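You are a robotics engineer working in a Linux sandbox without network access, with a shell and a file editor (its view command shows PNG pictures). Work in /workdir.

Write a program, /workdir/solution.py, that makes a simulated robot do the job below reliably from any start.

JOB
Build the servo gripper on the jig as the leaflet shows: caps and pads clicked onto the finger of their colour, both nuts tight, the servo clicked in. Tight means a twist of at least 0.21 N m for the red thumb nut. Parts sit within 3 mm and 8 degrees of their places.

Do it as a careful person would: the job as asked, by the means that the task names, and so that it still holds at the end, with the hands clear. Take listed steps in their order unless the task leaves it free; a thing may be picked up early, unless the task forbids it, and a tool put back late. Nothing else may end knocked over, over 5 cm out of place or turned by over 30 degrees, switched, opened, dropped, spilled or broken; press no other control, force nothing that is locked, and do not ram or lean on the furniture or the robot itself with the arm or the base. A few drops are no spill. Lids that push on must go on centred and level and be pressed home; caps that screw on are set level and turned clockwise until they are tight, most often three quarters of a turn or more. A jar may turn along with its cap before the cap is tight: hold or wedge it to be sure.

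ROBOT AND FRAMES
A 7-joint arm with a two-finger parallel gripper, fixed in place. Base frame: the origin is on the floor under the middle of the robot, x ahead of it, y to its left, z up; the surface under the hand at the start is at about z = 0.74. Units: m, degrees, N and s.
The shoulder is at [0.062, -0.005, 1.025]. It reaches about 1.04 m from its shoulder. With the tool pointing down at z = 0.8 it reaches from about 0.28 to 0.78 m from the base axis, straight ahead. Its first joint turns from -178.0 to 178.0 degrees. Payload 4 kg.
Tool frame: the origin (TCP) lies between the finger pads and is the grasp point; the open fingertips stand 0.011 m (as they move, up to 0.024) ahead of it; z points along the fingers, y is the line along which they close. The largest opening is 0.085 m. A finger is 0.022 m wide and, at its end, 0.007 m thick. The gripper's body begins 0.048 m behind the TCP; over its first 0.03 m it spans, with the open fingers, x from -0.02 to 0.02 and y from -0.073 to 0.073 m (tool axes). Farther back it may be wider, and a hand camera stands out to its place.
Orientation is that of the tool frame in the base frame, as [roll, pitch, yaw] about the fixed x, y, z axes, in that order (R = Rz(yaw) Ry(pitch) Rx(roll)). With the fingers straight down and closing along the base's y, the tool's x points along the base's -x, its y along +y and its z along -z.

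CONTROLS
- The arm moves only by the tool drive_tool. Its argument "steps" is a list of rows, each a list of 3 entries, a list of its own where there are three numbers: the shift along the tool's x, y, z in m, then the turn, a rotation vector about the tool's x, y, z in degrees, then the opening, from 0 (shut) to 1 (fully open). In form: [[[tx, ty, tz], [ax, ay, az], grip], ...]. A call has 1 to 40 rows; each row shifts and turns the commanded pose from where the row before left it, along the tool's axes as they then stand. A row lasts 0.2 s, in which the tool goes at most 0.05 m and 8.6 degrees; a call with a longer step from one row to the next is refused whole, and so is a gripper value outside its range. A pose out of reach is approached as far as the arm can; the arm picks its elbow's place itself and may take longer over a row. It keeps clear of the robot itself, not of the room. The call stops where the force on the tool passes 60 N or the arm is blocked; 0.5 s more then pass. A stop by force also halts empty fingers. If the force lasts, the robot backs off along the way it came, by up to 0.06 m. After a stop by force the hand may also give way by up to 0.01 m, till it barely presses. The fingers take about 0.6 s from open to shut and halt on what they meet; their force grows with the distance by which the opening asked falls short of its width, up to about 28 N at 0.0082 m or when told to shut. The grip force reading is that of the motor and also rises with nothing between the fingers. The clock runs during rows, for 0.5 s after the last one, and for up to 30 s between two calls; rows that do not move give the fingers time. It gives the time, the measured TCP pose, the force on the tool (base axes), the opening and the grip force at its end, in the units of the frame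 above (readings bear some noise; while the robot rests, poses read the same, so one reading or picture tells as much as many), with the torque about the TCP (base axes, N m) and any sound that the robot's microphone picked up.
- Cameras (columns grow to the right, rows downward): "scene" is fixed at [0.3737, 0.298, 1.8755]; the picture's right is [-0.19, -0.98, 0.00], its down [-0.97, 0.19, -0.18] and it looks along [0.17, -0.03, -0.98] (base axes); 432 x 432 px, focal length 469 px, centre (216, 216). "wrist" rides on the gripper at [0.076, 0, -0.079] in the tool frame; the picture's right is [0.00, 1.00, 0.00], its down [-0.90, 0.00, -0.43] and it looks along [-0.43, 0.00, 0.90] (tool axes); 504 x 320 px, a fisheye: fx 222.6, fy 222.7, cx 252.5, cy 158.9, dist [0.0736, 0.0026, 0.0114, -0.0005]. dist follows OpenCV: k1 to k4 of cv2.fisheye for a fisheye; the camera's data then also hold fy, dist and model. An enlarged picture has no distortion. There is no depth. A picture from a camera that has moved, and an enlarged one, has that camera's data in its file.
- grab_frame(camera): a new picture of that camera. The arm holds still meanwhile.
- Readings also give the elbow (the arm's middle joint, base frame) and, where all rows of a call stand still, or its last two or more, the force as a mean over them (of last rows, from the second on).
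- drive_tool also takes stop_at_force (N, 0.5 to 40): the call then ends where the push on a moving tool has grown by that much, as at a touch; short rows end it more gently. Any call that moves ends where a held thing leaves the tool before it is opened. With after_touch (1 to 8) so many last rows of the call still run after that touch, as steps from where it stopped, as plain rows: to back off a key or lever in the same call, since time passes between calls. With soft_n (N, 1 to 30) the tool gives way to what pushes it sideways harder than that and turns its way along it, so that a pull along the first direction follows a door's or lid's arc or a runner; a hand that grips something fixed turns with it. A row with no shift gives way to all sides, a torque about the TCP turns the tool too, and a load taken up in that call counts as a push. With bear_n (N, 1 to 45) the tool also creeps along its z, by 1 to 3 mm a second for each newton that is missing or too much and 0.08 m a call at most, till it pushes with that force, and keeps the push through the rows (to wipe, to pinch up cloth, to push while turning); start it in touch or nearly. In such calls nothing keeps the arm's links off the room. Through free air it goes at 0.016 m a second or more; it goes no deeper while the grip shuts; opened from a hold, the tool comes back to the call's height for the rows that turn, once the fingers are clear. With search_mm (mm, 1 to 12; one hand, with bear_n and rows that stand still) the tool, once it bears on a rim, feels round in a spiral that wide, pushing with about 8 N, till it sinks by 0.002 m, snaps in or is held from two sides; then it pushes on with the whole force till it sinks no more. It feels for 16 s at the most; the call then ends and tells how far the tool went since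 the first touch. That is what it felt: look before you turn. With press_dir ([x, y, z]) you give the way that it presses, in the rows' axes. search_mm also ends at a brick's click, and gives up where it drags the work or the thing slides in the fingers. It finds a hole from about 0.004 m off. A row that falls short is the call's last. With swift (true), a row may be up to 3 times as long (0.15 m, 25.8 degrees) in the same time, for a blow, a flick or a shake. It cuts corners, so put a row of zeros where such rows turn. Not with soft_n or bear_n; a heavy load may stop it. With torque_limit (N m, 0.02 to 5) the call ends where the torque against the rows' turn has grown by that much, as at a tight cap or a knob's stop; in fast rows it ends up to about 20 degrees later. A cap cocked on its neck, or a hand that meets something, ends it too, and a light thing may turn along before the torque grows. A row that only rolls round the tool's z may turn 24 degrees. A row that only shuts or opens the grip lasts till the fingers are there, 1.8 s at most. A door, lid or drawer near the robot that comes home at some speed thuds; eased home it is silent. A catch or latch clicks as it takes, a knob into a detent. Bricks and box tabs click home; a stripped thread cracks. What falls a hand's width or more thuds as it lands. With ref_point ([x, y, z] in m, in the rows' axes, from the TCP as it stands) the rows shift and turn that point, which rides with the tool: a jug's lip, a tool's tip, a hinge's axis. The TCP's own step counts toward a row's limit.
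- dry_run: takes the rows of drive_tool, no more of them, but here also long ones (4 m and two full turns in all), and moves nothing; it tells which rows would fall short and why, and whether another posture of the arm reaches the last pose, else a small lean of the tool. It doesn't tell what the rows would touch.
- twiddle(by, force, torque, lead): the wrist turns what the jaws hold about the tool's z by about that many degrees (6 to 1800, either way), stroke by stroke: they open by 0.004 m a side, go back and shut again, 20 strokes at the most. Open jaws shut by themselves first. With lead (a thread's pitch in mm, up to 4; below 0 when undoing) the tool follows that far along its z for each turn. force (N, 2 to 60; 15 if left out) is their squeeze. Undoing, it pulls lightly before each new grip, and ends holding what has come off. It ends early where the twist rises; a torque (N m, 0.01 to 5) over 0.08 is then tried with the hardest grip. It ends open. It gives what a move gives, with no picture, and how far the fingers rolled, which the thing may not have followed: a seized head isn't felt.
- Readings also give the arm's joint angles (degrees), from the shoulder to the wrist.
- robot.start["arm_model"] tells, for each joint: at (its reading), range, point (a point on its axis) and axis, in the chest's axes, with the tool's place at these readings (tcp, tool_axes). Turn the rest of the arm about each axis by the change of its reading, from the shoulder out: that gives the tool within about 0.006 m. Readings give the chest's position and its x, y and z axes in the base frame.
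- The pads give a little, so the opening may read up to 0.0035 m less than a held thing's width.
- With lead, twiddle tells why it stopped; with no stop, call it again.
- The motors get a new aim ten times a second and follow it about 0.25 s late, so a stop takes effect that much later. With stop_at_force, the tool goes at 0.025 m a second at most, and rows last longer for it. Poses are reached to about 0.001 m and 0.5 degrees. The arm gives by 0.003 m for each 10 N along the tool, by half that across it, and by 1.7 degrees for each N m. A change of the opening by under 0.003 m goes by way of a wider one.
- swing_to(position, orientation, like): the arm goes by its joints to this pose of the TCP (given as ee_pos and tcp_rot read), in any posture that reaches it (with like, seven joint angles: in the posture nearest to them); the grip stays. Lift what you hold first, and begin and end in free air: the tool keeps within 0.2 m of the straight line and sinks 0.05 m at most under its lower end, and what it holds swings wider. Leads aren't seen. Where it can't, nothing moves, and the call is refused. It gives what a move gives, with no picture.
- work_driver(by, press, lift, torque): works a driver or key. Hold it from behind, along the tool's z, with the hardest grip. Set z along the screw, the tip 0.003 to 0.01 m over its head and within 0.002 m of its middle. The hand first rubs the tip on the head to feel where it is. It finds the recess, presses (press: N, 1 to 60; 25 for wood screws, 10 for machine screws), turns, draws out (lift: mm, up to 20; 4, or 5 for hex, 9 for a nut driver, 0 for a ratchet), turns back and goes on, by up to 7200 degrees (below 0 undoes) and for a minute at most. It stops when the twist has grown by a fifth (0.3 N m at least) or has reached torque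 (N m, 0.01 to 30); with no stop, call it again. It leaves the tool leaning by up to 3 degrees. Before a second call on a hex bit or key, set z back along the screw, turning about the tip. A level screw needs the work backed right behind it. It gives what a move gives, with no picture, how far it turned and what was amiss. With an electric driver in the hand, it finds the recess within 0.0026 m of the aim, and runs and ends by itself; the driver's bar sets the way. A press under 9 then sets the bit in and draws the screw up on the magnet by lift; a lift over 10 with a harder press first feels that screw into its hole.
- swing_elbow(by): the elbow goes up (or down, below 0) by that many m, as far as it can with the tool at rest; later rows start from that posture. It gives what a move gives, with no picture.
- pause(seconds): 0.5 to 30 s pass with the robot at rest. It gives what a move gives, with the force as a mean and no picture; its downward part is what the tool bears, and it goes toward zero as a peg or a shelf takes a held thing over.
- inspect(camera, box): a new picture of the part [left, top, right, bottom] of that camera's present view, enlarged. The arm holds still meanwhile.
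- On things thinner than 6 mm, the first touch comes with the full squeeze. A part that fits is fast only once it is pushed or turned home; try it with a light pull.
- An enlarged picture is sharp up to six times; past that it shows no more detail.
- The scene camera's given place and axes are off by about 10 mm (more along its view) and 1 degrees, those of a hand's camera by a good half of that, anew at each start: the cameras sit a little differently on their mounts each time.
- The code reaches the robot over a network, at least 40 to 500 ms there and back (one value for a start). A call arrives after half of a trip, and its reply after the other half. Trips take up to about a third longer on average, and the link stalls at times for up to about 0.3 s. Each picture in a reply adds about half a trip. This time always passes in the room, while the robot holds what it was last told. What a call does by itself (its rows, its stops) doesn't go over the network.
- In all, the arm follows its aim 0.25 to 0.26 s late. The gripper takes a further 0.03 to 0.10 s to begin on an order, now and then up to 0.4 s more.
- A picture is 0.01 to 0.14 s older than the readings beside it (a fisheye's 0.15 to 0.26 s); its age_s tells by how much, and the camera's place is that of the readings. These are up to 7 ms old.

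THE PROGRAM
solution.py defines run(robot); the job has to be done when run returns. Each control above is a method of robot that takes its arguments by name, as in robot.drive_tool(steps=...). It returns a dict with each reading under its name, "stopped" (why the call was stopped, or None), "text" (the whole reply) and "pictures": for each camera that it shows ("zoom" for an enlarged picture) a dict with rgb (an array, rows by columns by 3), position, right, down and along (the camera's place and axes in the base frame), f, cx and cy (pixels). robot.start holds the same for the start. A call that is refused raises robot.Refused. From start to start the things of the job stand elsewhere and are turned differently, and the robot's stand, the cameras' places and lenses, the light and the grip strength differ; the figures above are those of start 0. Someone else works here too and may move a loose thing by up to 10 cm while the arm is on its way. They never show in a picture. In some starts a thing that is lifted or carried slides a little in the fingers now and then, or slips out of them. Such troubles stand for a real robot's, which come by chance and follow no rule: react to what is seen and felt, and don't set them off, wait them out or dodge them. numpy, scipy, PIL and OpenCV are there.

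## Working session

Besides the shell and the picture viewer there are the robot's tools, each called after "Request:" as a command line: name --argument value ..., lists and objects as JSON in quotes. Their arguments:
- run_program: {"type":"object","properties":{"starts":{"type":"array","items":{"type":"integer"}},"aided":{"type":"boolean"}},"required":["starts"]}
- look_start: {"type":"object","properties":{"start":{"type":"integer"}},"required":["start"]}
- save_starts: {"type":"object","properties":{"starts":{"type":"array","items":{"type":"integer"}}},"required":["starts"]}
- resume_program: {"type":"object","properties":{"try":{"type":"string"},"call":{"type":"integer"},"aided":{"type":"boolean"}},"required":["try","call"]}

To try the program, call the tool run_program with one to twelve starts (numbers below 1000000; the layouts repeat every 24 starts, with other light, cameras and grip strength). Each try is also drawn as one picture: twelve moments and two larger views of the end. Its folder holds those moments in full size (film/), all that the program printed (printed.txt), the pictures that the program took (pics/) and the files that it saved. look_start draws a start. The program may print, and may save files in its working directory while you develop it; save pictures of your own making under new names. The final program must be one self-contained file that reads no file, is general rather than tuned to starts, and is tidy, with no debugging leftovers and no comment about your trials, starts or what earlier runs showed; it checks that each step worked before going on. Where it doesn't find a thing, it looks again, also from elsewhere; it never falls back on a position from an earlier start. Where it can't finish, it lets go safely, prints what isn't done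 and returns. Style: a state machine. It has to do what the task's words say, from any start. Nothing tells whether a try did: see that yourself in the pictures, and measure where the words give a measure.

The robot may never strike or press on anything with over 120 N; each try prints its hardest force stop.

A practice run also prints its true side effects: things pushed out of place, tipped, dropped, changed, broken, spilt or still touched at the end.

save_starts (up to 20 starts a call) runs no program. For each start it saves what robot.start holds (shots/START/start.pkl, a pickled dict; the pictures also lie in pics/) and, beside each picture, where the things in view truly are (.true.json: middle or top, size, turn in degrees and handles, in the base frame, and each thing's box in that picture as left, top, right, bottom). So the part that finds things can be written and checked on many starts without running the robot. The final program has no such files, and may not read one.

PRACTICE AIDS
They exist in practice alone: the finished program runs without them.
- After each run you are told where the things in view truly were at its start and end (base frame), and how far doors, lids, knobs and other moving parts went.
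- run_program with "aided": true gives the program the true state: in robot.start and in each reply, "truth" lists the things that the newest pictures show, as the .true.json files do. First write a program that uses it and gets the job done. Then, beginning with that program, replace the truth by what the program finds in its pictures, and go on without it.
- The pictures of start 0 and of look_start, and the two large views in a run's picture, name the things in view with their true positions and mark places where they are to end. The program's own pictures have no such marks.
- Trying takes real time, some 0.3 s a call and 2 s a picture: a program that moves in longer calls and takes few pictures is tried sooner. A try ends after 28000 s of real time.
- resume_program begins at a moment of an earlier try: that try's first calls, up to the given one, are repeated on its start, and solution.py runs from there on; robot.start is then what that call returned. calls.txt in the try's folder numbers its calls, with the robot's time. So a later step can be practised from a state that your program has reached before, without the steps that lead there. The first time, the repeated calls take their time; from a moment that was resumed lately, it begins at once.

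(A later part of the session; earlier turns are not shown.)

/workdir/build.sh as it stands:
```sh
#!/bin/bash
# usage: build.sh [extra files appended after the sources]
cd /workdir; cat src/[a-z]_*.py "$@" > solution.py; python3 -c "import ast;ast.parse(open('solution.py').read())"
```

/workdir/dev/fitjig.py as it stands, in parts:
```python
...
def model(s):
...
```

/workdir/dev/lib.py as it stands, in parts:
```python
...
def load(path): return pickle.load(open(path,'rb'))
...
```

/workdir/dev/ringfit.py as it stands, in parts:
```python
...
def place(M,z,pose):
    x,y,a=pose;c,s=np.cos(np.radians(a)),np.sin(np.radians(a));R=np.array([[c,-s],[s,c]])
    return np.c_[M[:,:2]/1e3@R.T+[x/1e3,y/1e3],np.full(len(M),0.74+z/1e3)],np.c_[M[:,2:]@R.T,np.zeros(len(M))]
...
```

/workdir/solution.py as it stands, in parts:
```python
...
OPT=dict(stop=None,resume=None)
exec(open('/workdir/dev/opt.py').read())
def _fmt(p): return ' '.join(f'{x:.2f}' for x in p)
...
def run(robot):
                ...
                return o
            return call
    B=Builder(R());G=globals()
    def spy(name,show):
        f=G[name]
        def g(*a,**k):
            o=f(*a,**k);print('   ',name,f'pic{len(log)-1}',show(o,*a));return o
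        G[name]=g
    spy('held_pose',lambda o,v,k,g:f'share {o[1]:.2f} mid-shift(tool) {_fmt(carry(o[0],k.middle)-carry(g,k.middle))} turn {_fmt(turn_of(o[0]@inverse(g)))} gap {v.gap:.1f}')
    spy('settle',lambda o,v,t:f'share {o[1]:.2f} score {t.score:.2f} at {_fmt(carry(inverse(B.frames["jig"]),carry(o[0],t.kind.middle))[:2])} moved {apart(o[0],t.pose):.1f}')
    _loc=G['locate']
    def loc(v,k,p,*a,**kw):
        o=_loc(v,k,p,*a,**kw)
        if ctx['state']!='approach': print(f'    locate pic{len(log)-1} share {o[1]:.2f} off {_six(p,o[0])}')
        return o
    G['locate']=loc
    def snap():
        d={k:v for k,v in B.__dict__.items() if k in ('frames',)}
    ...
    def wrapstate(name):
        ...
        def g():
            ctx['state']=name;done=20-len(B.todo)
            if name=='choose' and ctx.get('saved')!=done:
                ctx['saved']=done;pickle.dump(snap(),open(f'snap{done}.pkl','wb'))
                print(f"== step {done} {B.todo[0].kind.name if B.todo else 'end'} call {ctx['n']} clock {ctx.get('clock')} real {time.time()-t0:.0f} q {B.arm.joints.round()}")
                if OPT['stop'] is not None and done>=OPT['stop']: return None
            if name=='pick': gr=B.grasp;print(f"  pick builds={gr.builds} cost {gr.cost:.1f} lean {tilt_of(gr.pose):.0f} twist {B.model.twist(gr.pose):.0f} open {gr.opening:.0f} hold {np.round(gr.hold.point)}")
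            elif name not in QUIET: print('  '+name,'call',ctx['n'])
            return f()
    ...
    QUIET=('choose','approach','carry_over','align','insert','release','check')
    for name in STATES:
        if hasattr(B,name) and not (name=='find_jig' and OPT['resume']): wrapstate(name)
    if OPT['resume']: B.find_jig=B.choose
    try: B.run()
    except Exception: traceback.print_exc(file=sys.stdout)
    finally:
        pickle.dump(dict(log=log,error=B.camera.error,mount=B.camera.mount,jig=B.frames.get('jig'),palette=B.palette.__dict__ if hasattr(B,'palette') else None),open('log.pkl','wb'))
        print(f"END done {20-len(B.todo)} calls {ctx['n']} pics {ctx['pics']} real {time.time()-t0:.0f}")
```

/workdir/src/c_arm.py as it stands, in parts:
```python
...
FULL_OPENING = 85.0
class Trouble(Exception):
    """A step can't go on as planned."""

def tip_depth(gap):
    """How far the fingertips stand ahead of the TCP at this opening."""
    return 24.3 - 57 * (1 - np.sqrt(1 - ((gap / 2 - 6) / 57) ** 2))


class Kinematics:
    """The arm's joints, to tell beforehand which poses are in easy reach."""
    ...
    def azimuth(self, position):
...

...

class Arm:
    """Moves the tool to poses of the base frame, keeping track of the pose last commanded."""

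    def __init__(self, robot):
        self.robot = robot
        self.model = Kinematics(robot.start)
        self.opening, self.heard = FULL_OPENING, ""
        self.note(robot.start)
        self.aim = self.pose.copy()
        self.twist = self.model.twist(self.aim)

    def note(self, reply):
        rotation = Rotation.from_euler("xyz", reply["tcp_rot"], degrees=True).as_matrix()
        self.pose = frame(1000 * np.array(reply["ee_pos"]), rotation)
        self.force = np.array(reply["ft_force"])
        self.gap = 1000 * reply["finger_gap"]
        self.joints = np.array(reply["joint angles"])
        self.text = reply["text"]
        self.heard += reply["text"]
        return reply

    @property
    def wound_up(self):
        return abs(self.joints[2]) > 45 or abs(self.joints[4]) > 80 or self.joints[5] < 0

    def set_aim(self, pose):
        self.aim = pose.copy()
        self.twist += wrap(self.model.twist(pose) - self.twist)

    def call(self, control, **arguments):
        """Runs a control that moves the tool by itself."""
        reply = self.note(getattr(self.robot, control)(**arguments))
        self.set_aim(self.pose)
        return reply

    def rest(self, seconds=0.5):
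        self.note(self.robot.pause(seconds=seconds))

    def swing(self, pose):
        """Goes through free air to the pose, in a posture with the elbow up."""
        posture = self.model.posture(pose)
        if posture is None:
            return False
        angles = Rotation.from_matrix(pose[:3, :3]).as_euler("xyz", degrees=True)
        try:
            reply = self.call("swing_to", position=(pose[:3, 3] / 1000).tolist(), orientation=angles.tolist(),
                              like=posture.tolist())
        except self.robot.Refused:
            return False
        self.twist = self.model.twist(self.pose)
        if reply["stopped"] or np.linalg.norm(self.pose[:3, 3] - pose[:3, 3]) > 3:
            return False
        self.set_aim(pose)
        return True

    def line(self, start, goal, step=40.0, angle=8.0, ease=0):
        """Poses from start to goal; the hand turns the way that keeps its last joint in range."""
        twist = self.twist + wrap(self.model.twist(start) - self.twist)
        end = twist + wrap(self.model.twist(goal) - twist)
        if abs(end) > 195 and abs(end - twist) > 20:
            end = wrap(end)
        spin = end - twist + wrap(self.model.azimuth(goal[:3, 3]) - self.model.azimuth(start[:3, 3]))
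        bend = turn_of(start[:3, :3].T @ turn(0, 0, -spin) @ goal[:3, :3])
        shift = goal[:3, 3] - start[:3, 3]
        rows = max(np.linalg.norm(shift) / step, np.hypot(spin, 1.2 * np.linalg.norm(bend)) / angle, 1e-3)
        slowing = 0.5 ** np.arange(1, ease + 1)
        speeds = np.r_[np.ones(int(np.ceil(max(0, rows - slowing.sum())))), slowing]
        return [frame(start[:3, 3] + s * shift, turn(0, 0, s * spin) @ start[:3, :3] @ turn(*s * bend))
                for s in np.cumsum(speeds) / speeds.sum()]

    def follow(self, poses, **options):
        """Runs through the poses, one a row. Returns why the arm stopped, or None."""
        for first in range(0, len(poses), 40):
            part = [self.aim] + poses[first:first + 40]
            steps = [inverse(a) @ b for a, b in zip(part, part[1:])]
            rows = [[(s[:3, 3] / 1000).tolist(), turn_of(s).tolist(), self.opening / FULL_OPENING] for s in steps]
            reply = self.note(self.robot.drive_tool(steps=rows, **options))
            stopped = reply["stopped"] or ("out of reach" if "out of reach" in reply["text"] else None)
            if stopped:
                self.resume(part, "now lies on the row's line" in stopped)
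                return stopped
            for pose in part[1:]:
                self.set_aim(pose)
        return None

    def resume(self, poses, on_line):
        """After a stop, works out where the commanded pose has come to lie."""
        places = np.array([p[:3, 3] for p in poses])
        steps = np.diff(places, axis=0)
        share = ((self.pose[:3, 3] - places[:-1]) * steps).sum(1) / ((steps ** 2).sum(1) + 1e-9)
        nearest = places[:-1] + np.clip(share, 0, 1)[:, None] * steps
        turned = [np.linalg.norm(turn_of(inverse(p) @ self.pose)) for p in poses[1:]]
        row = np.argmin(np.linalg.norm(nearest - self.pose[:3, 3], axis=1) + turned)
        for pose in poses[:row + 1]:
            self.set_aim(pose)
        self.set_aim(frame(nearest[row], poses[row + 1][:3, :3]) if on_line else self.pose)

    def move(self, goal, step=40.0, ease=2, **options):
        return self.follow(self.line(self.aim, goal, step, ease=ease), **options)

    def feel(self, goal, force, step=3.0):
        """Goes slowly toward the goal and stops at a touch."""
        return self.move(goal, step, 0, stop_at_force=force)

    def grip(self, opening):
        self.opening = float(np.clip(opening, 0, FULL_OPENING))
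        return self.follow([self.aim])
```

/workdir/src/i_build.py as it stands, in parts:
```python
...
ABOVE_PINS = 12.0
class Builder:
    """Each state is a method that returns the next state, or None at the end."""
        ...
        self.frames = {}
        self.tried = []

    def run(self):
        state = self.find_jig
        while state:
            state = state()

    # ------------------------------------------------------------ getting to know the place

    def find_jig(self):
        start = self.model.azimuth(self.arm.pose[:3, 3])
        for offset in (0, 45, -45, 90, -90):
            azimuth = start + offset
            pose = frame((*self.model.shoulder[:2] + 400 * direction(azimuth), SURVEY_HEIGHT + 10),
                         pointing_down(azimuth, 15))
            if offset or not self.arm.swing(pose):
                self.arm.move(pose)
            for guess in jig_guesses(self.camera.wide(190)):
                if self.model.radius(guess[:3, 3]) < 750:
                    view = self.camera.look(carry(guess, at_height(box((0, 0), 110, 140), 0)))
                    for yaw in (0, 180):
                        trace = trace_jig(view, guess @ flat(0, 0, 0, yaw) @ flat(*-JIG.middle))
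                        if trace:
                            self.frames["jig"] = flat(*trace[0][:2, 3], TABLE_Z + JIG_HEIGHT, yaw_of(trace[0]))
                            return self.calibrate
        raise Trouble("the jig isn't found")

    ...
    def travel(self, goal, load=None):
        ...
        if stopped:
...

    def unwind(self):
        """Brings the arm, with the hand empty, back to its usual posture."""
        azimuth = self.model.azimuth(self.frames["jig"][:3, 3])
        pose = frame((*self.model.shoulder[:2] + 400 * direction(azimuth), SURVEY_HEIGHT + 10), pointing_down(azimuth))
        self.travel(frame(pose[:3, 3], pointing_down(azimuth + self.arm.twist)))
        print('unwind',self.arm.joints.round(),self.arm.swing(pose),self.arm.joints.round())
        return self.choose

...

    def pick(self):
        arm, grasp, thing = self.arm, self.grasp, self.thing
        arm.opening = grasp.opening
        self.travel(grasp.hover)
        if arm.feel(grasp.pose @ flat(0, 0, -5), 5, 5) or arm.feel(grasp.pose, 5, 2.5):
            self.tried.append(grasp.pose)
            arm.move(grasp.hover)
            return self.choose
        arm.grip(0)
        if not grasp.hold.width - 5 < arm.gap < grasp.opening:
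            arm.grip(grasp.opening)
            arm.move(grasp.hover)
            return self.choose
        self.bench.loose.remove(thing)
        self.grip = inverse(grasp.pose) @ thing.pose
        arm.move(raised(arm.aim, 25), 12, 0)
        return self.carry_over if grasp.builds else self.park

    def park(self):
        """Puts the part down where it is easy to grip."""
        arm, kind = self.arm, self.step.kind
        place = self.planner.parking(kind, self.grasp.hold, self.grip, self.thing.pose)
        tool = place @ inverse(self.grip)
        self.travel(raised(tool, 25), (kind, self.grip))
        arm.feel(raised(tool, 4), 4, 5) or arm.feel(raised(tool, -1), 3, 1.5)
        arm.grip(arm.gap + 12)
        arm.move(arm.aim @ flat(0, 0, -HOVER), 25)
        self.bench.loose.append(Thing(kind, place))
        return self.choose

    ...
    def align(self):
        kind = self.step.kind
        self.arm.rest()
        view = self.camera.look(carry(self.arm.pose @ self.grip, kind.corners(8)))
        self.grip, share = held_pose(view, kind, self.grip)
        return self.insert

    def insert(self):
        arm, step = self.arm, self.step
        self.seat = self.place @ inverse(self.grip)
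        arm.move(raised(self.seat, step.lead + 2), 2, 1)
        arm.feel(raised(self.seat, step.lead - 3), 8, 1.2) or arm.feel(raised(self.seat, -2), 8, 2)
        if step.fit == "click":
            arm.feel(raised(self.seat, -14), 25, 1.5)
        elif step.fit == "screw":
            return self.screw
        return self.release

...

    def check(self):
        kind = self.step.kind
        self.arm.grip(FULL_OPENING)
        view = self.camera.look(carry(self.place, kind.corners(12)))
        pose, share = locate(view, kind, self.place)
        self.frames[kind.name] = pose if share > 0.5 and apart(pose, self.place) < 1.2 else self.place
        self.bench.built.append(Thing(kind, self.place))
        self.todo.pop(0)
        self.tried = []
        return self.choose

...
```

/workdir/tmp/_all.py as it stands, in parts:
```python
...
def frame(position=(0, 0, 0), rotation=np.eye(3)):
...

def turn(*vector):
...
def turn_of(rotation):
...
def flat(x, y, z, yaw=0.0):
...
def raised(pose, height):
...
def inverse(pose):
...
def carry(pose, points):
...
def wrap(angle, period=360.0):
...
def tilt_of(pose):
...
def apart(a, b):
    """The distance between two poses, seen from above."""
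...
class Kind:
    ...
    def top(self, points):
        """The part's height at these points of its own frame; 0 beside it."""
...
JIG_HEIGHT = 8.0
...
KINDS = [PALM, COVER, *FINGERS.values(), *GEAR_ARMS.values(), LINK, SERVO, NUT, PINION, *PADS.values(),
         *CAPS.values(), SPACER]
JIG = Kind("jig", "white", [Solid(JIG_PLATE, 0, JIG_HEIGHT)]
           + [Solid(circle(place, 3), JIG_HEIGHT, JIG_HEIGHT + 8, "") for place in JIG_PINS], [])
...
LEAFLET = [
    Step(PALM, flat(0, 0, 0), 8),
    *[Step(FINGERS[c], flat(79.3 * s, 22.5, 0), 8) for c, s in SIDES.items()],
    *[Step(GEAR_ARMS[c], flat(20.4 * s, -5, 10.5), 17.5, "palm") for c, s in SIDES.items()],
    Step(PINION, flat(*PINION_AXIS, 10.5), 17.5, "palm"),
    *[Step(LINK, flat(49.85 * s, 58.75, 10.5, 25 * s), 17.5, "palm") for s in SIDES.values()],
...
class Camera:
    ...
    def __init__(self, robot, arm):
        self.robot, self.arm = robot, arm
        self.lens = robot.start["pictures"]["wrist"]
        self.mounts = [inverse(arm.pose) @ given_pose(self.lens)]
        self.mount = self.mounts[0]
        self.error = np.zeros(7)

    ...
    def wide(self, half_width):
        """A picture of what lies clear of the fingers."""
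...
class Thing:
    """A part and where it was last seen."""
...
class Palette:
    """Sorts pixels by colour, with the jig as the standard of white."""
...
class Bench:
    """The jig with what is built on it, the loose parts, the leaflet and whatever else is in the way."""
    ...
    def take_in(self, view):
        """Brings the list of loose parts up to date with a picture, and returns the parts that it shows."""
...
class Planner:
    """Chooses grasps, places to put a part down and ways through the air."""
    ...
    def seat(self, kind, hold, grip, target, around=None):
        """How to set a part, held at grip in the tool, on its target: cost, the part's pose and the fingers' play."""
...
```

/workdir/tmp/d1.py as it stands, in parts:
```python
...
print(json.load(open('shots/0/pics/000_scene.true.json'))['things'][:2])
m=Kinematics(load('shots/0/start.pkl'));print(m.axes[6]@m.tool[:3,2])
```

```bash
cd /workdir && python3 - <<'E'
s=open('src/c_arm.py').read()
i=s.index('class Arm:')
s=s[:i]+'''class Arm:
    """Moves the tool to poses of the base frame. aim is the pose last commanded, pose the measured one."""

    def __init__(self, robot):
        self.robot = robot
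        self.model = Kinematics(robot.start)
        self.opening, self.loaded, self.heard = FULL_OPENING, False, ""
        self.note(robot.start)
        self.aim = self.pose

    def note(self, reply):
        rotation = Rotation.from_euler("xyz", reply["tcp_rot"], degrees=True).as_matrix()
        self.pose = frame(1000 * np.array(reply["ee_pos"]), rotation)
        self.force, self.torque = np.array(reply["ft_force"]), np.array(reply["torque"])
        self.gap = 1000 * reply["finger_gap"]
        self.joints = np.array(reply["joint angles"])
        self.heard += "".join(line for line in reply["text"].splitlines() if line.startswith("heard"))
        if self.loaded and (self.gap < 3 or "left the tool" in reply["text"]):
            self.loaded, self.aim = False, self.pose
            raise Dropped("the part left the fingers")
        return reply

    @property
    def twist(self):
        return self.joints[6] + wrap(self.model.twist(self.aim) - self.joints[6])

    @property
    def wound_up(self):
        return abs(self.joints[2]) > 45 or abs(self.joints[4]) > 80 or self.joints[5] < 0

    def call(self, control, **arguments):
        """Runs a control that moves the tool by itself."""
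        reply = self.note(getattr(self.robot, control)(**arguments))
        self.aim = self.pose
        return reply

    def rest(self, seconds=0.5):
        self.note(self.robot.pause(seconds=seconds))

    def swing(self, pose):
        """Goes through free air to the pose, in a posture with the elbow up."""
        posture = self.model.posture(pose)
        if posture is None:
            return False
        angles = Rotation.from_matrix(pose[:3, :3]).as_euler("xyz", degrees=True)
        try:
            reply = self.call("swing_to", position=(pose[:3, 3] / 1000).tolist(), orientation=angles.tolist(),
                              like=posture.tolist())
        except self.robot.Refused:
            return False
        if reply["stopped"] or np.linalg.norm(self.pose[:3, 3] - pose[:3, 3]) > 3:
            return False
        self.aim = pose
        return True

    def line(self, start, goal, step=40.0, angle=8.0, ease=0):
        """Poses from start to goal; the hand turns the way that keeps its last joint in range."""
        twist = self.twist + wrap(self.model.twist(start) - self.twist)
        end = twist + wrap(self.model.twist(goal) - twist)
        if abs(end) > 195 and abs(end - twist) > 20:
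            end = wrap(end)
        spin = end - twist + wrap(self.model.azimuth(goal[:3, 3]) - self.model.azimuth(start[:3, 3]))
        bend = turn_of(start[:3, :3].T @ turn(0, 0, -spin) @ goal[:3, :3])
        shift = goal[:3, 3] - start[:3, 3]
        rows = max(np.linalg.norm(shift) / step, np.hypot(spin, 1.2 * np.linalg.norm(bend)) / angle, 1e-3)
        slowing = 0.5 ** np.arange(1, ease + 1)
        speeds = np.r_[np.ones(int(np.ceil(max(0, rows - slowing.sum())))), slowing]
        return [frame(start[:3, 3] + s * shift, turn(0, 0, s * spin) @ start[:3, :3] @ turn(*s * bend))
                for s in np.cumsum(speeds) / speeds.sum()]

    def follow(self, poses, **options):
        """Runs through the poses, one a row. Returns why the arm stopped, or None."""
        for first in range(0, len(poses), 40):
            part = [self.aim] + poses[first:first + 40]
            steps = [inverse(a) @ b for a, b in zip(part, part[1:])]
            rows = [[(s[:3, 3] / 1000).tolist(), turn_of(s).tolist(), self.opening / FULL_OPENING] for s in steps]
            reply = self.note(self.robot.drive_tool(steps=rows, **options))
            stopped = reply["stopped"] or ("out of reach" if "out of reach" in reply["text"] else None)
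            self.aim = self.pose if stopped or "bear_n" in options else part[-1]
            if stopped:
                return stopped
        return None

    def move(self, goal, step=40.0, ease=2, **options):
        return self.follow(self.line(self.aim, goal, step, ease=ease), **options)

    def feel(self, goal, force, step=3.0):
        """Goes slowly toward the goal and stops at a touch."""
        return self.move(goal, step, 0, stop_at_force=force)

    def trim(self, goal, tolerance):
        """In free air near the goal: takes out what the measured pose still lacks."""
        for _ in range(4):
            lack = inverse(self.pose) @ goal
            askew = np.linalg.norm(turn_of(lack)) > 0.7 * tolerance + 0.1
            if np.linalg.norm(lack[:3, 3] * (1, 1, 0.5)) < tolerance and not askew:
                return
            self.aim = self.pose if askew else frame(self.pose[:3, 3], self.aim[:3, :3])
            self.move(goal, 1.5, 0)

    def roll(self, angle, sink=0.0, rate=23.0, **options):
        """Turns the tool about its own axis, clockwise seen from behind, while it sinks along it."""
        shares = np.linspace(0, 1, 1 + int(np.ceil(abs(angle) / rate)))[1:]
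        return self.follow([self.aim @ flat(0, 0, share * sink, share * angle) for share in shares], **options)

    def grip(self, opening):
        self.opening, self.loaded = float(np.clip(opening, 0, FULL_OPENING)), False
        return self.follow([self.aim])
'''
s=s.replace('''def tip_depth(gap):''','''class Dropped(Trouble):
    """The held part has left the fingers."""


def tip_depth(gap):''')
open('src/c_arm.py','w').write(s)

s=open('src/i_build.py').read()
a=s.index('    def run(self):');b=s.index('    # ------------------------------------------------------------ getting to know')
s=s[:a]+'''    def run(self):
        state = self.find_jig
        while state:
            try:
                state = state()
            except Dropped:
                state = self.lost

'''+s[b:]
a=s.index('    def pick(self):');b=s.index('    def park(self):')
s=s[:a]+'''    def pick(self):
        arm, grasp, thing = self.arm, self.grasp, self.thing
        arm.opening = grasp.opening
        self.travel(grasp.hover)
        above = grasp.pose @ flat(0, 0, min(grasp.hold.height - thing.kind.top(np.array(grasp.hold.point)), -8) - 6)
        if arm.feel(above, 5, 5) or arm.trim(above, 0.9) or arm.feel(grasp.pose, 4, 2.5):
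            self.tried.append(grasp.pose)
            arm.move(grasp.hover)
            return self.choose
        arm.grip(0)
        if not grasp.hold.width - 5 < arm.gap < grasp.opening:
            arm.grip(grasp.opening)
            arm.move(grasp.hover)
            return self.choose
        self.bench.loose.remove(thing)
        self.grip, arm.loaded, self.misses = inverse(arm.pose) @ thing.pose, True, 0
        self.grip[1, 3] = (inverse(grasp.pose) @ thing.pose)[1, 3]
        arm.move(raised(arm.aim, 25), 8, 0)
        return self.carry_over if grasp.builds else self.park

    def lost(self):
        arm = self.arm
        arm.move(raised(arm.aim, 60))
        arm.grip(FULL_OPENING)
        self.bench.take_in(self.camera.wide(170))
        return self.choose

'''+s[b:]
a=s.index('    def insert(self):');b=s.index('    def check(self):')
s=s[:a]+'''    def height(self):
        """How far the held part still is above its place."""
        return self.arm.pose[2, 3] - self.seat[2, 3]

    def insert(self):
        arm, step = self.arm, self.step
        self.seat, arm.heard = self.place @ inverse(self.grip), ""
        above = raised(self.seat, step.lead + 2)
        if not arm.feel(above, 3, 2.5):
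            arm.trim(above, 0.45)
            if not arm.feel(raised(self.seat, step.lead - 3.5), 6, 1.2) and step.fit != "screw":
                if arm.force[2] < 3 or self.height() < step.lead - 2.2:
                    arm.feel(raised(self.seat, -2), 8, 2)
        if self.height() < (step.lead + 0.5 if step.fit == "screw" else 3):
            return {"loose": self.release, "click": self.click, "screw": self.screw}[step.fit]
        self.misses += 1
        if self.misses % 2 == 0:
            arm.follow([arm.aim] * 3, bear_n=10, search_mm=4)
            if self.height() < 3:
                return {"loose": self.release, "click": self.click, "screw": self.screw}[step.fit]
        if self.misses > 4:
            raise Trouble("it doesn't go in")
        arm.aim = frame((*arm.pose[:2, 3], arm.aim[2, 3]), arm.aim[:3, :3])
        arm.move(raised(arm.aim, self.seat[2, 3] + step.lead + ABOVE_PINS - arm.aim[2, 3]), 5)
        return self.align

    def click(self):
        arm = self.arm
        for depth, force in ((10, 20), (25, 35)):
            arm.feel(raised(self.seat, -depth), force, 1.5)
            if "snap" in arm.heard or "click" in arm.heard:
                break
        return self.release

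    def screw(self):
        arm = self.arm
        arm.loaded = False
        for stroke in range(14):
            sweep = 150 + arm.joints[6]
            if arm.roll(sweep, min(sweep / 360 * 1.0, max(self.height(), 0)), torque_limit=0.12):
                break
            arm.grip(36)
            arm.roll(-300)
            arm.grip(24)
        arm.grip(36)
        arm.roll(-30 * round((arm.joints[6] - 60) / -30) or 30)
        self.arm.call("twiddle", by=300, force=15, torque=0.3, lead=1.0)
        self.arm.opening = self.arm.gap
        return self.release

    def release(self):
        arm = self.arm
        arm.move(raised(arm.aim, max(0, arm.pose[2, 3] - arm.aim[2, 3])), 3, 0)
        arm.grip(self.grasp.hold.width + 2 * max(self.play, 2))
        arm.move(raised(arm.aim, 60), 15)
        return self.check

'''+s[b:]
s=s.replace("""        print('unwind',self.arm.joints.round(),self.arm.swing(pose),self.arm.joints.round())
""","""        self.arm.swing(pose)
""")
open('src/i_build.py','w').write(s)
E
cat > dev/trace.py <<'E'


# ======== development only: logging and resuming ========
import pickle,time,os,re,sys,traceback
OPT=dict(stop=None,resume=None)
exec(open('/workdir/dev/opt.py').read())
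def _fmt(p,n=2): return ' '.join(f'{x:.{n}f}' for x in p)
def _six(a,b):
    d=inverse(a)@b;return _fmt(np.r_[d[:3,3],turn_of(d)],1)
def run(robot):
    t0=time.time();log=[];ctx=dict(state='',n=0,pics=0);det=open('detail.txt','w',buffering=1);pend=[]
    def say(*a,quiet=False):
        flush()
        if not quiet: print(*a)
        print(*a,file=det)
    def flush():
        while pend:
            line,pose=pend.pop(0);print(line.replace('@AIM',_six(B.arm.aim,pose)),file=det)
    st=robot.start
    if OPT['resume']:
        d=os.path.dirname(OPT['resume'])
        st=dict(pickle.load(open(d+'/start.pkl','rb')))
        first_pose=dict(st);st.update({k:v for k,v in robot.pause(seconds=0.5).items() if k!='pictures'});ctx['n']=OPT.get('call',0)+1
    pickle.dump(first_pose if OPT['resume'] else st,open('start.pkl','wb'))
    class R:
        start=st;Refused=robot.Refused
        def __getattr__(s,n):
            f=getattr(robot,n)
            def call(**k):
                flush();ctx['n']+=1
                try: o=f(**k)
                except robot.Refused as e: say('   REFUSED',n,e);raise
                if n=='inspect':
                    ctx['pics']+=1
                    log.append(dict(pic=o['pictures']['zoom'],pose=B.arm.pose,gap=B.arm.gap,tag=ctx['state'],step=20-len(B.todo),grip=getattr(B,'grip',None),place=getattr(B,'place',None),n=ctx['n'],truth=o.get('truth')))
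                else:
                    ctx['clock']=o.get('clock')
                    extra=' / '.join(l for l in o['text'].split('\n') if not re.match(r'(clock|ee_pos|tcp_rot|ft_force|torque|finger_gap|grasp_force|joint angles|elbow|chest|mean force|joints allow|truth)',l) and l.strip())
                    extra=re.sub(r"stopped in row (\d+): the force on the tool changed by as much as was asked; the commanded pose now lies on the row's line, as far along as the tool got",r'STOP\1',extra)[:OPT.get('chars',300)]
                    pose=frame(1000*np.array(o['ee_pos']),Rotation.from_euler('xyz',o['tcp_rot'],degrees=True).as_matrix())
                    ref=B.seat if hasattr(B,'seat') and ctx['state'] in ('insert','screw','tighten','press','click','release','feel_round') else B.grasp.pose if ctx['state']=='pick' else None
                    rel=f"rel[{_six(ref,pose)}]" if ref is not None else f"at[{_fmt(pose[:3,3],0)}]"
                    line=f"   #{ctx['n']} {o['clock']:.0f}s {n.replace('drive_tool','d%d'%len(k.get('steps',[])))} F[{_fmt(o['ft_force'],1)}] Tz {o['torque'][2]:.2f} g{o['finger_gap']*1e3:.1f} {rel} aim[@AIM] q7 {o['joint angles'][6]:.0f} {extra}"
                    pend.append((line,pose))
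                    if extra and not re.fullmatch(r'(STOP\d+)? ?/? ?(heard: snap)?',extra): print(line.replace(' aim[@AIM]',''))
                return o
            return call
    B=Builder(R());G=globals()
    def spy(name,show):
        if name not in G: return
        f=G[name]
        def g(*a,**k):
            o=f(*a,**k);say('   ',name,f'pic{len(log)-1}',show(o,*a),quiet=True);return o
        G[name]=g
    spy('held_pose',lambda o,v,k,g,*r:f'share {o[1]:.2f} mid-shift(tool) {_fmt(carry(o[0],k.middle)-carry(g,k.middle))} turn {_fmt(turn_of(o[0]@inverse(g)))} gap {v.gap:.1f}')
    spy('settle',lambda o,v,t:f'share {o[1]:.2f} score {t.score:.2f} at {_fmt(carry(inverse(B.frames["jig"]),carry(o[0],t.kind.middle))[:2])} moved {apart(o[0],t.pose):.1f}')
    _loc=G['locate']
    def loc(v,k,p,*a,**kw):
        o=_loc(v,k,p,*a,**kw)
        if ctx['state'] in ('check','finish'): say(f'    locate {k.name} pic{len(log)-1} share {o[1]:.2f} off {_six(p,o[0])}',quiet=True)
        return o
    G['locate']=loc
    def snap():
        return dict(frames=B.frames,error=B.camera.error,mount=B.camera.mount,done=20-len(B.todo),palette=B.palette.__dict__,
            bench={k:v for k,v in B.bench.__dict__.items() if k in ('places','board','edge','clutter','jig')},
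            loose=[(t.kind.name,t.pose,t.score) for t in B.bench.loose],built=[(t.kind.name,t.pose,t.score) for t in B.bench.built],aim=B.arm.aim,opening=B.arm.opening,lens=B.camera.lens,model=B.model.__dict__)
    if OPT['resume']:
        S=pickle.load(open(OPT['resume'],'rb'));K={k.name:k for k in KINDS}
        B.frames=S['frames'];B.camera.error=S['error'];B.camera.mount=S['mount'];B.camera.lens=S['lens'];B.todo=list(LEAFLET)[S['done']:]
        B.palette=Palette.__new__(Palette);B.palette.__dict__.update(S['palette']);B.model.__dict__.update(S['model'])
        b=B.bench=Bench.__new__(Bench);b.__dict__.update(S['bench']);b.palette=B.palette;b.plate=Thing(JIG,raised(b.jig,-JIG_HEIGHT))
        b.loose=[Thing(K[n],p,s) for n,p,s in S['loose']];b.built=[Thing(K[n],p,s) for n,p,s in S['built']]
        B.planner=Planner(B.model,b);B.arm.aim=S['aim'];B.arm.opening=S['opening']
    def dump():
        pickle.dump(dict(log=log,error=B.camera.error,mount=B.camera.mount,jig=B.frames.get('jig'),palette=B.palette.__dict__ if hasattr(B,'palette') else None),open('log.pkl','wb'))
    seen=[]
    def wrapstate(name):
        f=getattr(B,name)
        def g():
            flush();ctx['state']=name;done=20-len(B.todo)
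            if name=='choose' and ctx.get('saved')!=done:
                ctx['saved']=done;pickle.dump(snap(),open(f'snap{done}.pkl','wb'))
                if seen: print('   ',' '.join(seen));seen.clear()
                say(f"== {done} {B.todo[0].kind.name if B.todo else 'end'} call {ctx['n']} clock {ctx.get('clock')} real {time.time()-t0:.0f} q {B.arm.joints.round()}",quiet=True)
                seen.append(f"{done} {B.todo[0].kind.name if B.todo else 'end'} @{ctx['n']}:")
                if OPT['stop'] is not None and done>=OPT['stop']: return None
            if name=='pick': gr=B.grasp;say(f"  pick builds={gr.builds} cost {gr.cost:.1f} lean {tilt_of(gr.pose):.0f} twist {B.model.twist(gr.pose):.0f} open {gr.opening:.0f} hold {np.round(gr.hold.point)}",quiet=True)
            else: say('  '+name,quiet=True)
            if name not in QUIET: seen.append(name)
            return f()
        setattr(B,name,g)
    QUIET=('choose','carry_over','align','release','check','click')
    for name in STATES:
        if hasattr(B,name): wrapstate(name)
    if OPT['resume']: B.find_jig=B.choose
    try: B.run()
    except Exception: traceback.print_exc(file=sys.stdout)
    finally:
        flush();dump();print('   ',' '.join(seen))
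        say(f"END done {20-len(B.todo)} calls {ctx['n']} pics {ctx['pics']} real {time.time()-t0:.0f}")
E
cat > dev/opt.py <<'E'
STATES='find_jig calibrate survey search unwind choose approach pick park carry_over align insert feel_round click press screw tighten release check finish lost recover give_up'.split()
E
./build.sh dev/trace.py
```

```text
(no output)
```

Request:
run_program --starts '[0,1,2]' --aided true

```text
start 0: the program ran to its end; ended at 154 s after 79 calls; force stops 0; side effects: none; picture: runs/012_start0/film.png
truly, at the start (base frame, m): black palm plate middle [0.524, 0.331, 0.759], turned -77.0 degrees; orange finger middle [0.503, -0.003, 0.754], turned -93.0 degrees; orange gear arm middle [0.719, 0.017, 0.745], turned 7.0 degrees; white link middle [0.65, -0.093, 0.745], turned -99.0 degrees; green finger middle [0.612, 0.562, 0.754], turned -94.0 degrees; green gear arm middle [0.73, 0.421, 0.745], turned -143.0 degrees; white link middle [0.79, 0.548, 0.745], turned 115.0 degrees; brass pinion middle [0.535, -0.206, 0.749], turned -95.0 degrees; blue cover plate middle [0.565, 0.437, 0.747], turned -85.0 degrees; metal spacer middle [0.732, -0.114, 0.746], turned -107.0 degrees; metal spacer middle [0.61, -0.032, 0.746], turned -174.0 degrees; orange retaining cap middle [0.628, 0.017, 0.747], turned 168.0 degrees; orange retaining cap middle [0.451, -0.105, 0.747], turned 32.0 degrees; orange fingertip pad middle [0.464, 0.25, 0.75], turned -45.0 degrees; green retaining cap middle [0.427, -0.149, 0.747], turned 113.0 degrees; green retaining cap middle [0.829, -0.116, 0.747], turned 62.0 degrees
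truly, at the end (base frame, m): black palm plate middle [0.585, 0.17, 0.767], turned -90.0 degrees; orange finger middle [0.503, -0.003, 0.754], turned -93.0 degrees; orange gear arm middle [0.719, 0.017, 0.745], turned 7.0 degrees; white link middle [0.65, -0.093, 0.745], turned -99.0 degrees; green finger middle [0.6, 0.357, 0.754], turned -51.0 degrees; green gear arm middle [0.73, 0.421, 0.745], turned -143.0 degrees; white link middle [0.79, 0.548, 0.745], turned 115.0 degrees; brass pinion middle [0.535, -0.206, 0.749], turned -95.0 degrees; blue cover plate middle [0.565, 0.437, 0.747], turned -85.0 degrees; metal spacer middle [0.732, -0.114, 0.746], turned -107.0 degrees; metal spacer middle [0.61, -0.032, 0.746], turned -174.0 degrees; orange retaining cap middle [0.628, 0.017, 0.747], turned 168.0 degrees; orange retaining cap middle [0.451, -0.105, 0.747], turned 32.0 degrees; orange fingertip pad middle [0.464, 0.25, 0.75], turned -45.0 degrees; green retaining cap middle [0.427, -0.149, 0.747], turned 113.0 degrees; green retaining cap middle [0.829, -0.116, 0.747], turned 62.0 degrees
    find_jig calibrate survey
    0 palm @37: approach pick insert
Traceback (most recent call last):
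  File "solution.py", line 1698, in run
    try: B.run()
         ~~~~~^^
  File "solution.py", line 1353, in run
    state = state()
  File "solution.py", line 1692, in g
    return f()
  File "solution.py", line 1447, in choose
    raise Trouble(f"no {self.step.kind.name} is found")
<run_path>.Trouble: no green finger is found
    1 green finger @61: approach pick park approach
END done 1 calls 79 pics 18 real 165

start 1: the program ran to its end; ended at 446 s after 240 calls; force stops 0; side effects: none; picture: runs/012_start1/film.png
truly, at the start (base frame, m): black palm plate middle [0.225, 0.515, 0.759], turned -47.0 degrees; orange finger middle [0.444, 0.188, 0.754], turned -45.0 degrees; orange gear arm middle [0.52, 0.311, 0.745], turned -63.0 degrees; white link middle [0.647, 0.372, 0.745], turned 101.0 degrees; green finger middle [0.067, 0.655, 0.754], turned -43.0 degrees; green gear arm middle [0.348, 0.681, 0.745], turned -153.0 degrees; white link middle [0.304, 0.805, 0.745], turned 146.0 degrees; brass pinion middle [0.599, 0.153, 0.749], turned 61.0 degrees; blue cover plate middle [0.14, 0.591, 0.747], turned -56.0 degrees; metal spacer middle [0.417, 0.277, 0.746], turned -51.0 degrees; metal spacer middle [0.583, 0.089, 0.746], turned 131.0 degrees; orange retaining cap middle [0.654, 0.115, 0.747], turned -90.0 degrees; orange fingertip pad middle [0.234, 0.317, 0.75], turned -111.0 degrees; green retaining cap middle [0.396, 0.232, 0.747], turned -109.0 degrees; green retaining cap middle [0.542, 0.178, 0.747], turned 143.0 degrees; green fingertip pad middle [0.515, 0.142, 0.75], turned -19.0 degrees
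truly, at the end (base frame, m): black palm plate middle [0.364, 0.392, 0.767], turned -45.0 degrees; orange finger middle [0.468, 0.408, 0.762], turned -45.0 degrees; orange gear arm middle [0.396, 0.363, 0.764], turned -45.0 degrees; white link middle [0.37, 0.469, 0.764], turned 110.0 degrees; green finger middle [0.38, 0.496, 0.762], turned -45.0 degrees; green gear arm middle [0.335, 0.425, 0.764], turned -45.0 degrees; white link middle [0.3, 0.606, 0.745], turned 111.0 degrees; brass pinion middle [0.344, 0.362, 0.768], turned 99.0 degrees; blue cover plate middle [0.14, 0.591, 0.747], turned -56.0 degrees; metal spacer middle [0.417, 0.277, 0.746], turned -51.0 degrees; orange fingertip pad middle [0.234, 0.317, 0.75], turned -111.0 degrees; green fingertip pad middle [0.515, 0.142, 0.75], turned -19.0 degrees; red thumb nut middle [0.617, 0.233, 0.748], turned 111.0 degrees; red thumb nut middle [0.521, 0.538, 0.748], turned 146.0 degrees; gripper servo middle [0.678, 0.19, 0.759], turned 57.0 degrees; wheel hub middle [0.095, 0.817, 0.783], turned -45.0 degrees
    find_jig calibrate survey
    0 palm @37: approach pick insert
    1 green finger @60: approach pick insert
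    2 orange finger @84: approach pick insert
    3 green gear arm @107: approach pick park approach pick insert
    4 orange gear arm @144: approach pick insert
    5 pinion @169: approach pick insert
    6 link @195: approach pick insert
Traceback (most recent call last):
  File "solution.py", line 1698, in run
    try: B.run()
         ~~~~~^^
  File "solution.py", line 1353, in run
    state = state()
  File "solution.py", line 1692, in g
    return f()
  File "solution.py", line 1447, in choose
    raise Trouble(f"no {self.step.kind.name} is found")
<run_path>.Trouble: no link is found
    7 link @220: approach pick park unwind approach
END done 7 calls 240 pics 37 real 457

start 2: the program ran to its end; ended at 1317 s after 691 calls; force stops 0; side effects: none; picture: runs/012_start2/film.png
truly, at the start (base frame, m): black palm plate middle [0.372, 0.352, 0.759], turned -38.0 degrees; orange finger middle [0.585, 0.048, 0.754], turned -63.0 degrees; orange gear arm middle [0.711, 0.19, 0.745], turned -45.0 degrees; white link middle [0.94, 0.107, 0.745], turned 11.0 degrees; green finger middle [0.2, 0.503, 0.754], turned 163.0 degrees; green gear arm middle [0.482, 0.469, 0.745], turned -78.0 degrees; white link middle [0.457, 0.66, 0.745], turned -8.0 degrees; brass pinion middle [0.738, 0.079, 0.749], turned 136.0 degrees; blue cover plate middle [0.328, 0.468, 0.747], turned -42.0 degrees; metal spacer middle [0.684, 0.124, 0.746], turned 19.0 degrees; metal spacer middle [0.78, -0.006, 0.746], turned 141.0 degrees; orange retaining cap middle [0.719, 0.029, 0.747], turned -90.0 degrees; orange retaining cap middle [0.818, 0.019, 0.747], turned -92.0 degrees; orange fingertip pad middle [0.792, 0.144, 0.75], turned -153.0 degrees;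 green retaining cap middle [0.641, -0.015, 0.747], turned 39.0 degrees; green retaining cap middle [0.623, -0.092, 0.747], turned -62.0 degrees
truly, at the end (base frame, m): black palm plate middle [0.506, 0.251, 0.767], turned -45.0 degrees; orange finger middle [0.609, 0.267, 0.762], turned -45.0 degrees; orange gear arm middle [0.538, 0.222, 0.764], turned -45.0 degrees; white link middle [0.582, 0.257, 0.764], turned -20.0 degrees; green finger middle [0.521, 0.355, 0.762], turned -45.0 degrees; green gear arm middle [0.477, 0.284, 0.764], turned -45.0 degrees; white link middle [0.512, 0.328, 0.764], turned -70.0 degrees; blue cover plate middle [0.506, 0.251, 0.777], turned -45.0 degrees; orange retaining cap middle [0.578, 0.211, 0.776], turned -77.0 degrees; orange retaining cap middle [0.613, 0.246, 0.776], turned -58.0 degrees; orange fingertip pad middle [0.635, 0.317, 0.769], turned -44.0 degrees; green retaining cap middle [0.466, 0.323, 0.776], turned 85.0 degrees; green retaining cap middle [0.501, 0.359, 0.776], turned -3.0 degrees; green fingertip pad middle [0.572, 0.381, 0.769], turned -45.0 degrees; red thumb nut middle [0.562, 0.308, 0.786], turned 76.0 degrees; red thumb nut middle [0.449, 0.195, 0.786], turned -132.0 degrees
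    find_jig calibrate survey
    0 palm @37: approach pick insert
    1 green finger @60: approach pick insert
    2 orange finger @86: approach pick insert
    3 green gear arm @107: approach pick insert
    4 orange gear arm @130: approach pick insert
    5 pinion @152: approach pick insert
   #198 368s d23 F[0.8 -1.3 0.1] Tz 0.03 g0.1 at[505 362 813] q7 37 stopped in row 17: the held thing left the tool; the commanded pose is now the measured one
    6 link @175: approach pick park approach pick lost approach pick insert
    7 link @225: approach pick park unwind approach pick insert
    8 green pad @261: approach pick approach approach pick insert
    9 orange pad @298: approach pick park approach pick insert
   #365 665s d3 F[0.3 0.4 0.5] Tz 0.01 g16.1 rel[-2.2 1.7 2.0 0.1 0.1 -0.3] q7 8 the tool went since the first touch: [-0.0006, -0.0037, -0.0065] / heard: snap / stopped in row 3: it sank and bears again, or is held from two sides; the commanded pose is now the measured one
    10 green cap @335: approach pick insert insert
    11 green cap @371: approach pick insert
    12 orange cap @391: approach pick insert
    13 orange cap @412: approach pick park approach pick insert
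    14 spacer @448: approach pick insert
    15 spacer @474: approach pick park approach pick insert insert
    16 cover @515: approach pick insert
   #585 1076s d14 F[-0.3 1.0 0.4] Tz -0.08 g26.7 rel[-0.3 -1.3 1.2 0.0 0.1 80.9] q7 -53 stopped in row 13: the torque grew by the amount asked; the commanded pose is now the measured one
   #588 1092s twiddle F[-0.3 1.4 -0.7] Tz -0.02 g41.3 rel[1.1 0.9 1.2 -0.1 0.2 -16.7] q7 -1 fingers rolled: 11.0 / strokes: 2 / stopped: the twist at the wrist rose to the torque asked for
    17 thumb nut @540: approach pick insert screw
   #653 1247s d14 F[2.5 -0.7 -0.4] Tz -0.16 g27.1 rel[1.5 1.4 0.9 0.5 0.0 51.4] q7 -28 stopped in row 14: the torque grew by the amount asked; the commanded pose is now the measured one
   #656 1262s twiddle F[0.0 0.7 -0.2] Tz -0.01 g41.0 rel[1.4 0.6 0.1 0.2 0.4 -19.2] q7 -9 fingers rolled: 11.0 / strokes: 2 / stopped: the twist at the wrist rose to the torque asked for
    18 thumb nut @593: unwind approach pick park approach pick insert screw
    19 servo @661: approach pick insert insert
The gripper is built.
    20 end @690: finish
END done 20 calls 691 pics 87 real 1981
```

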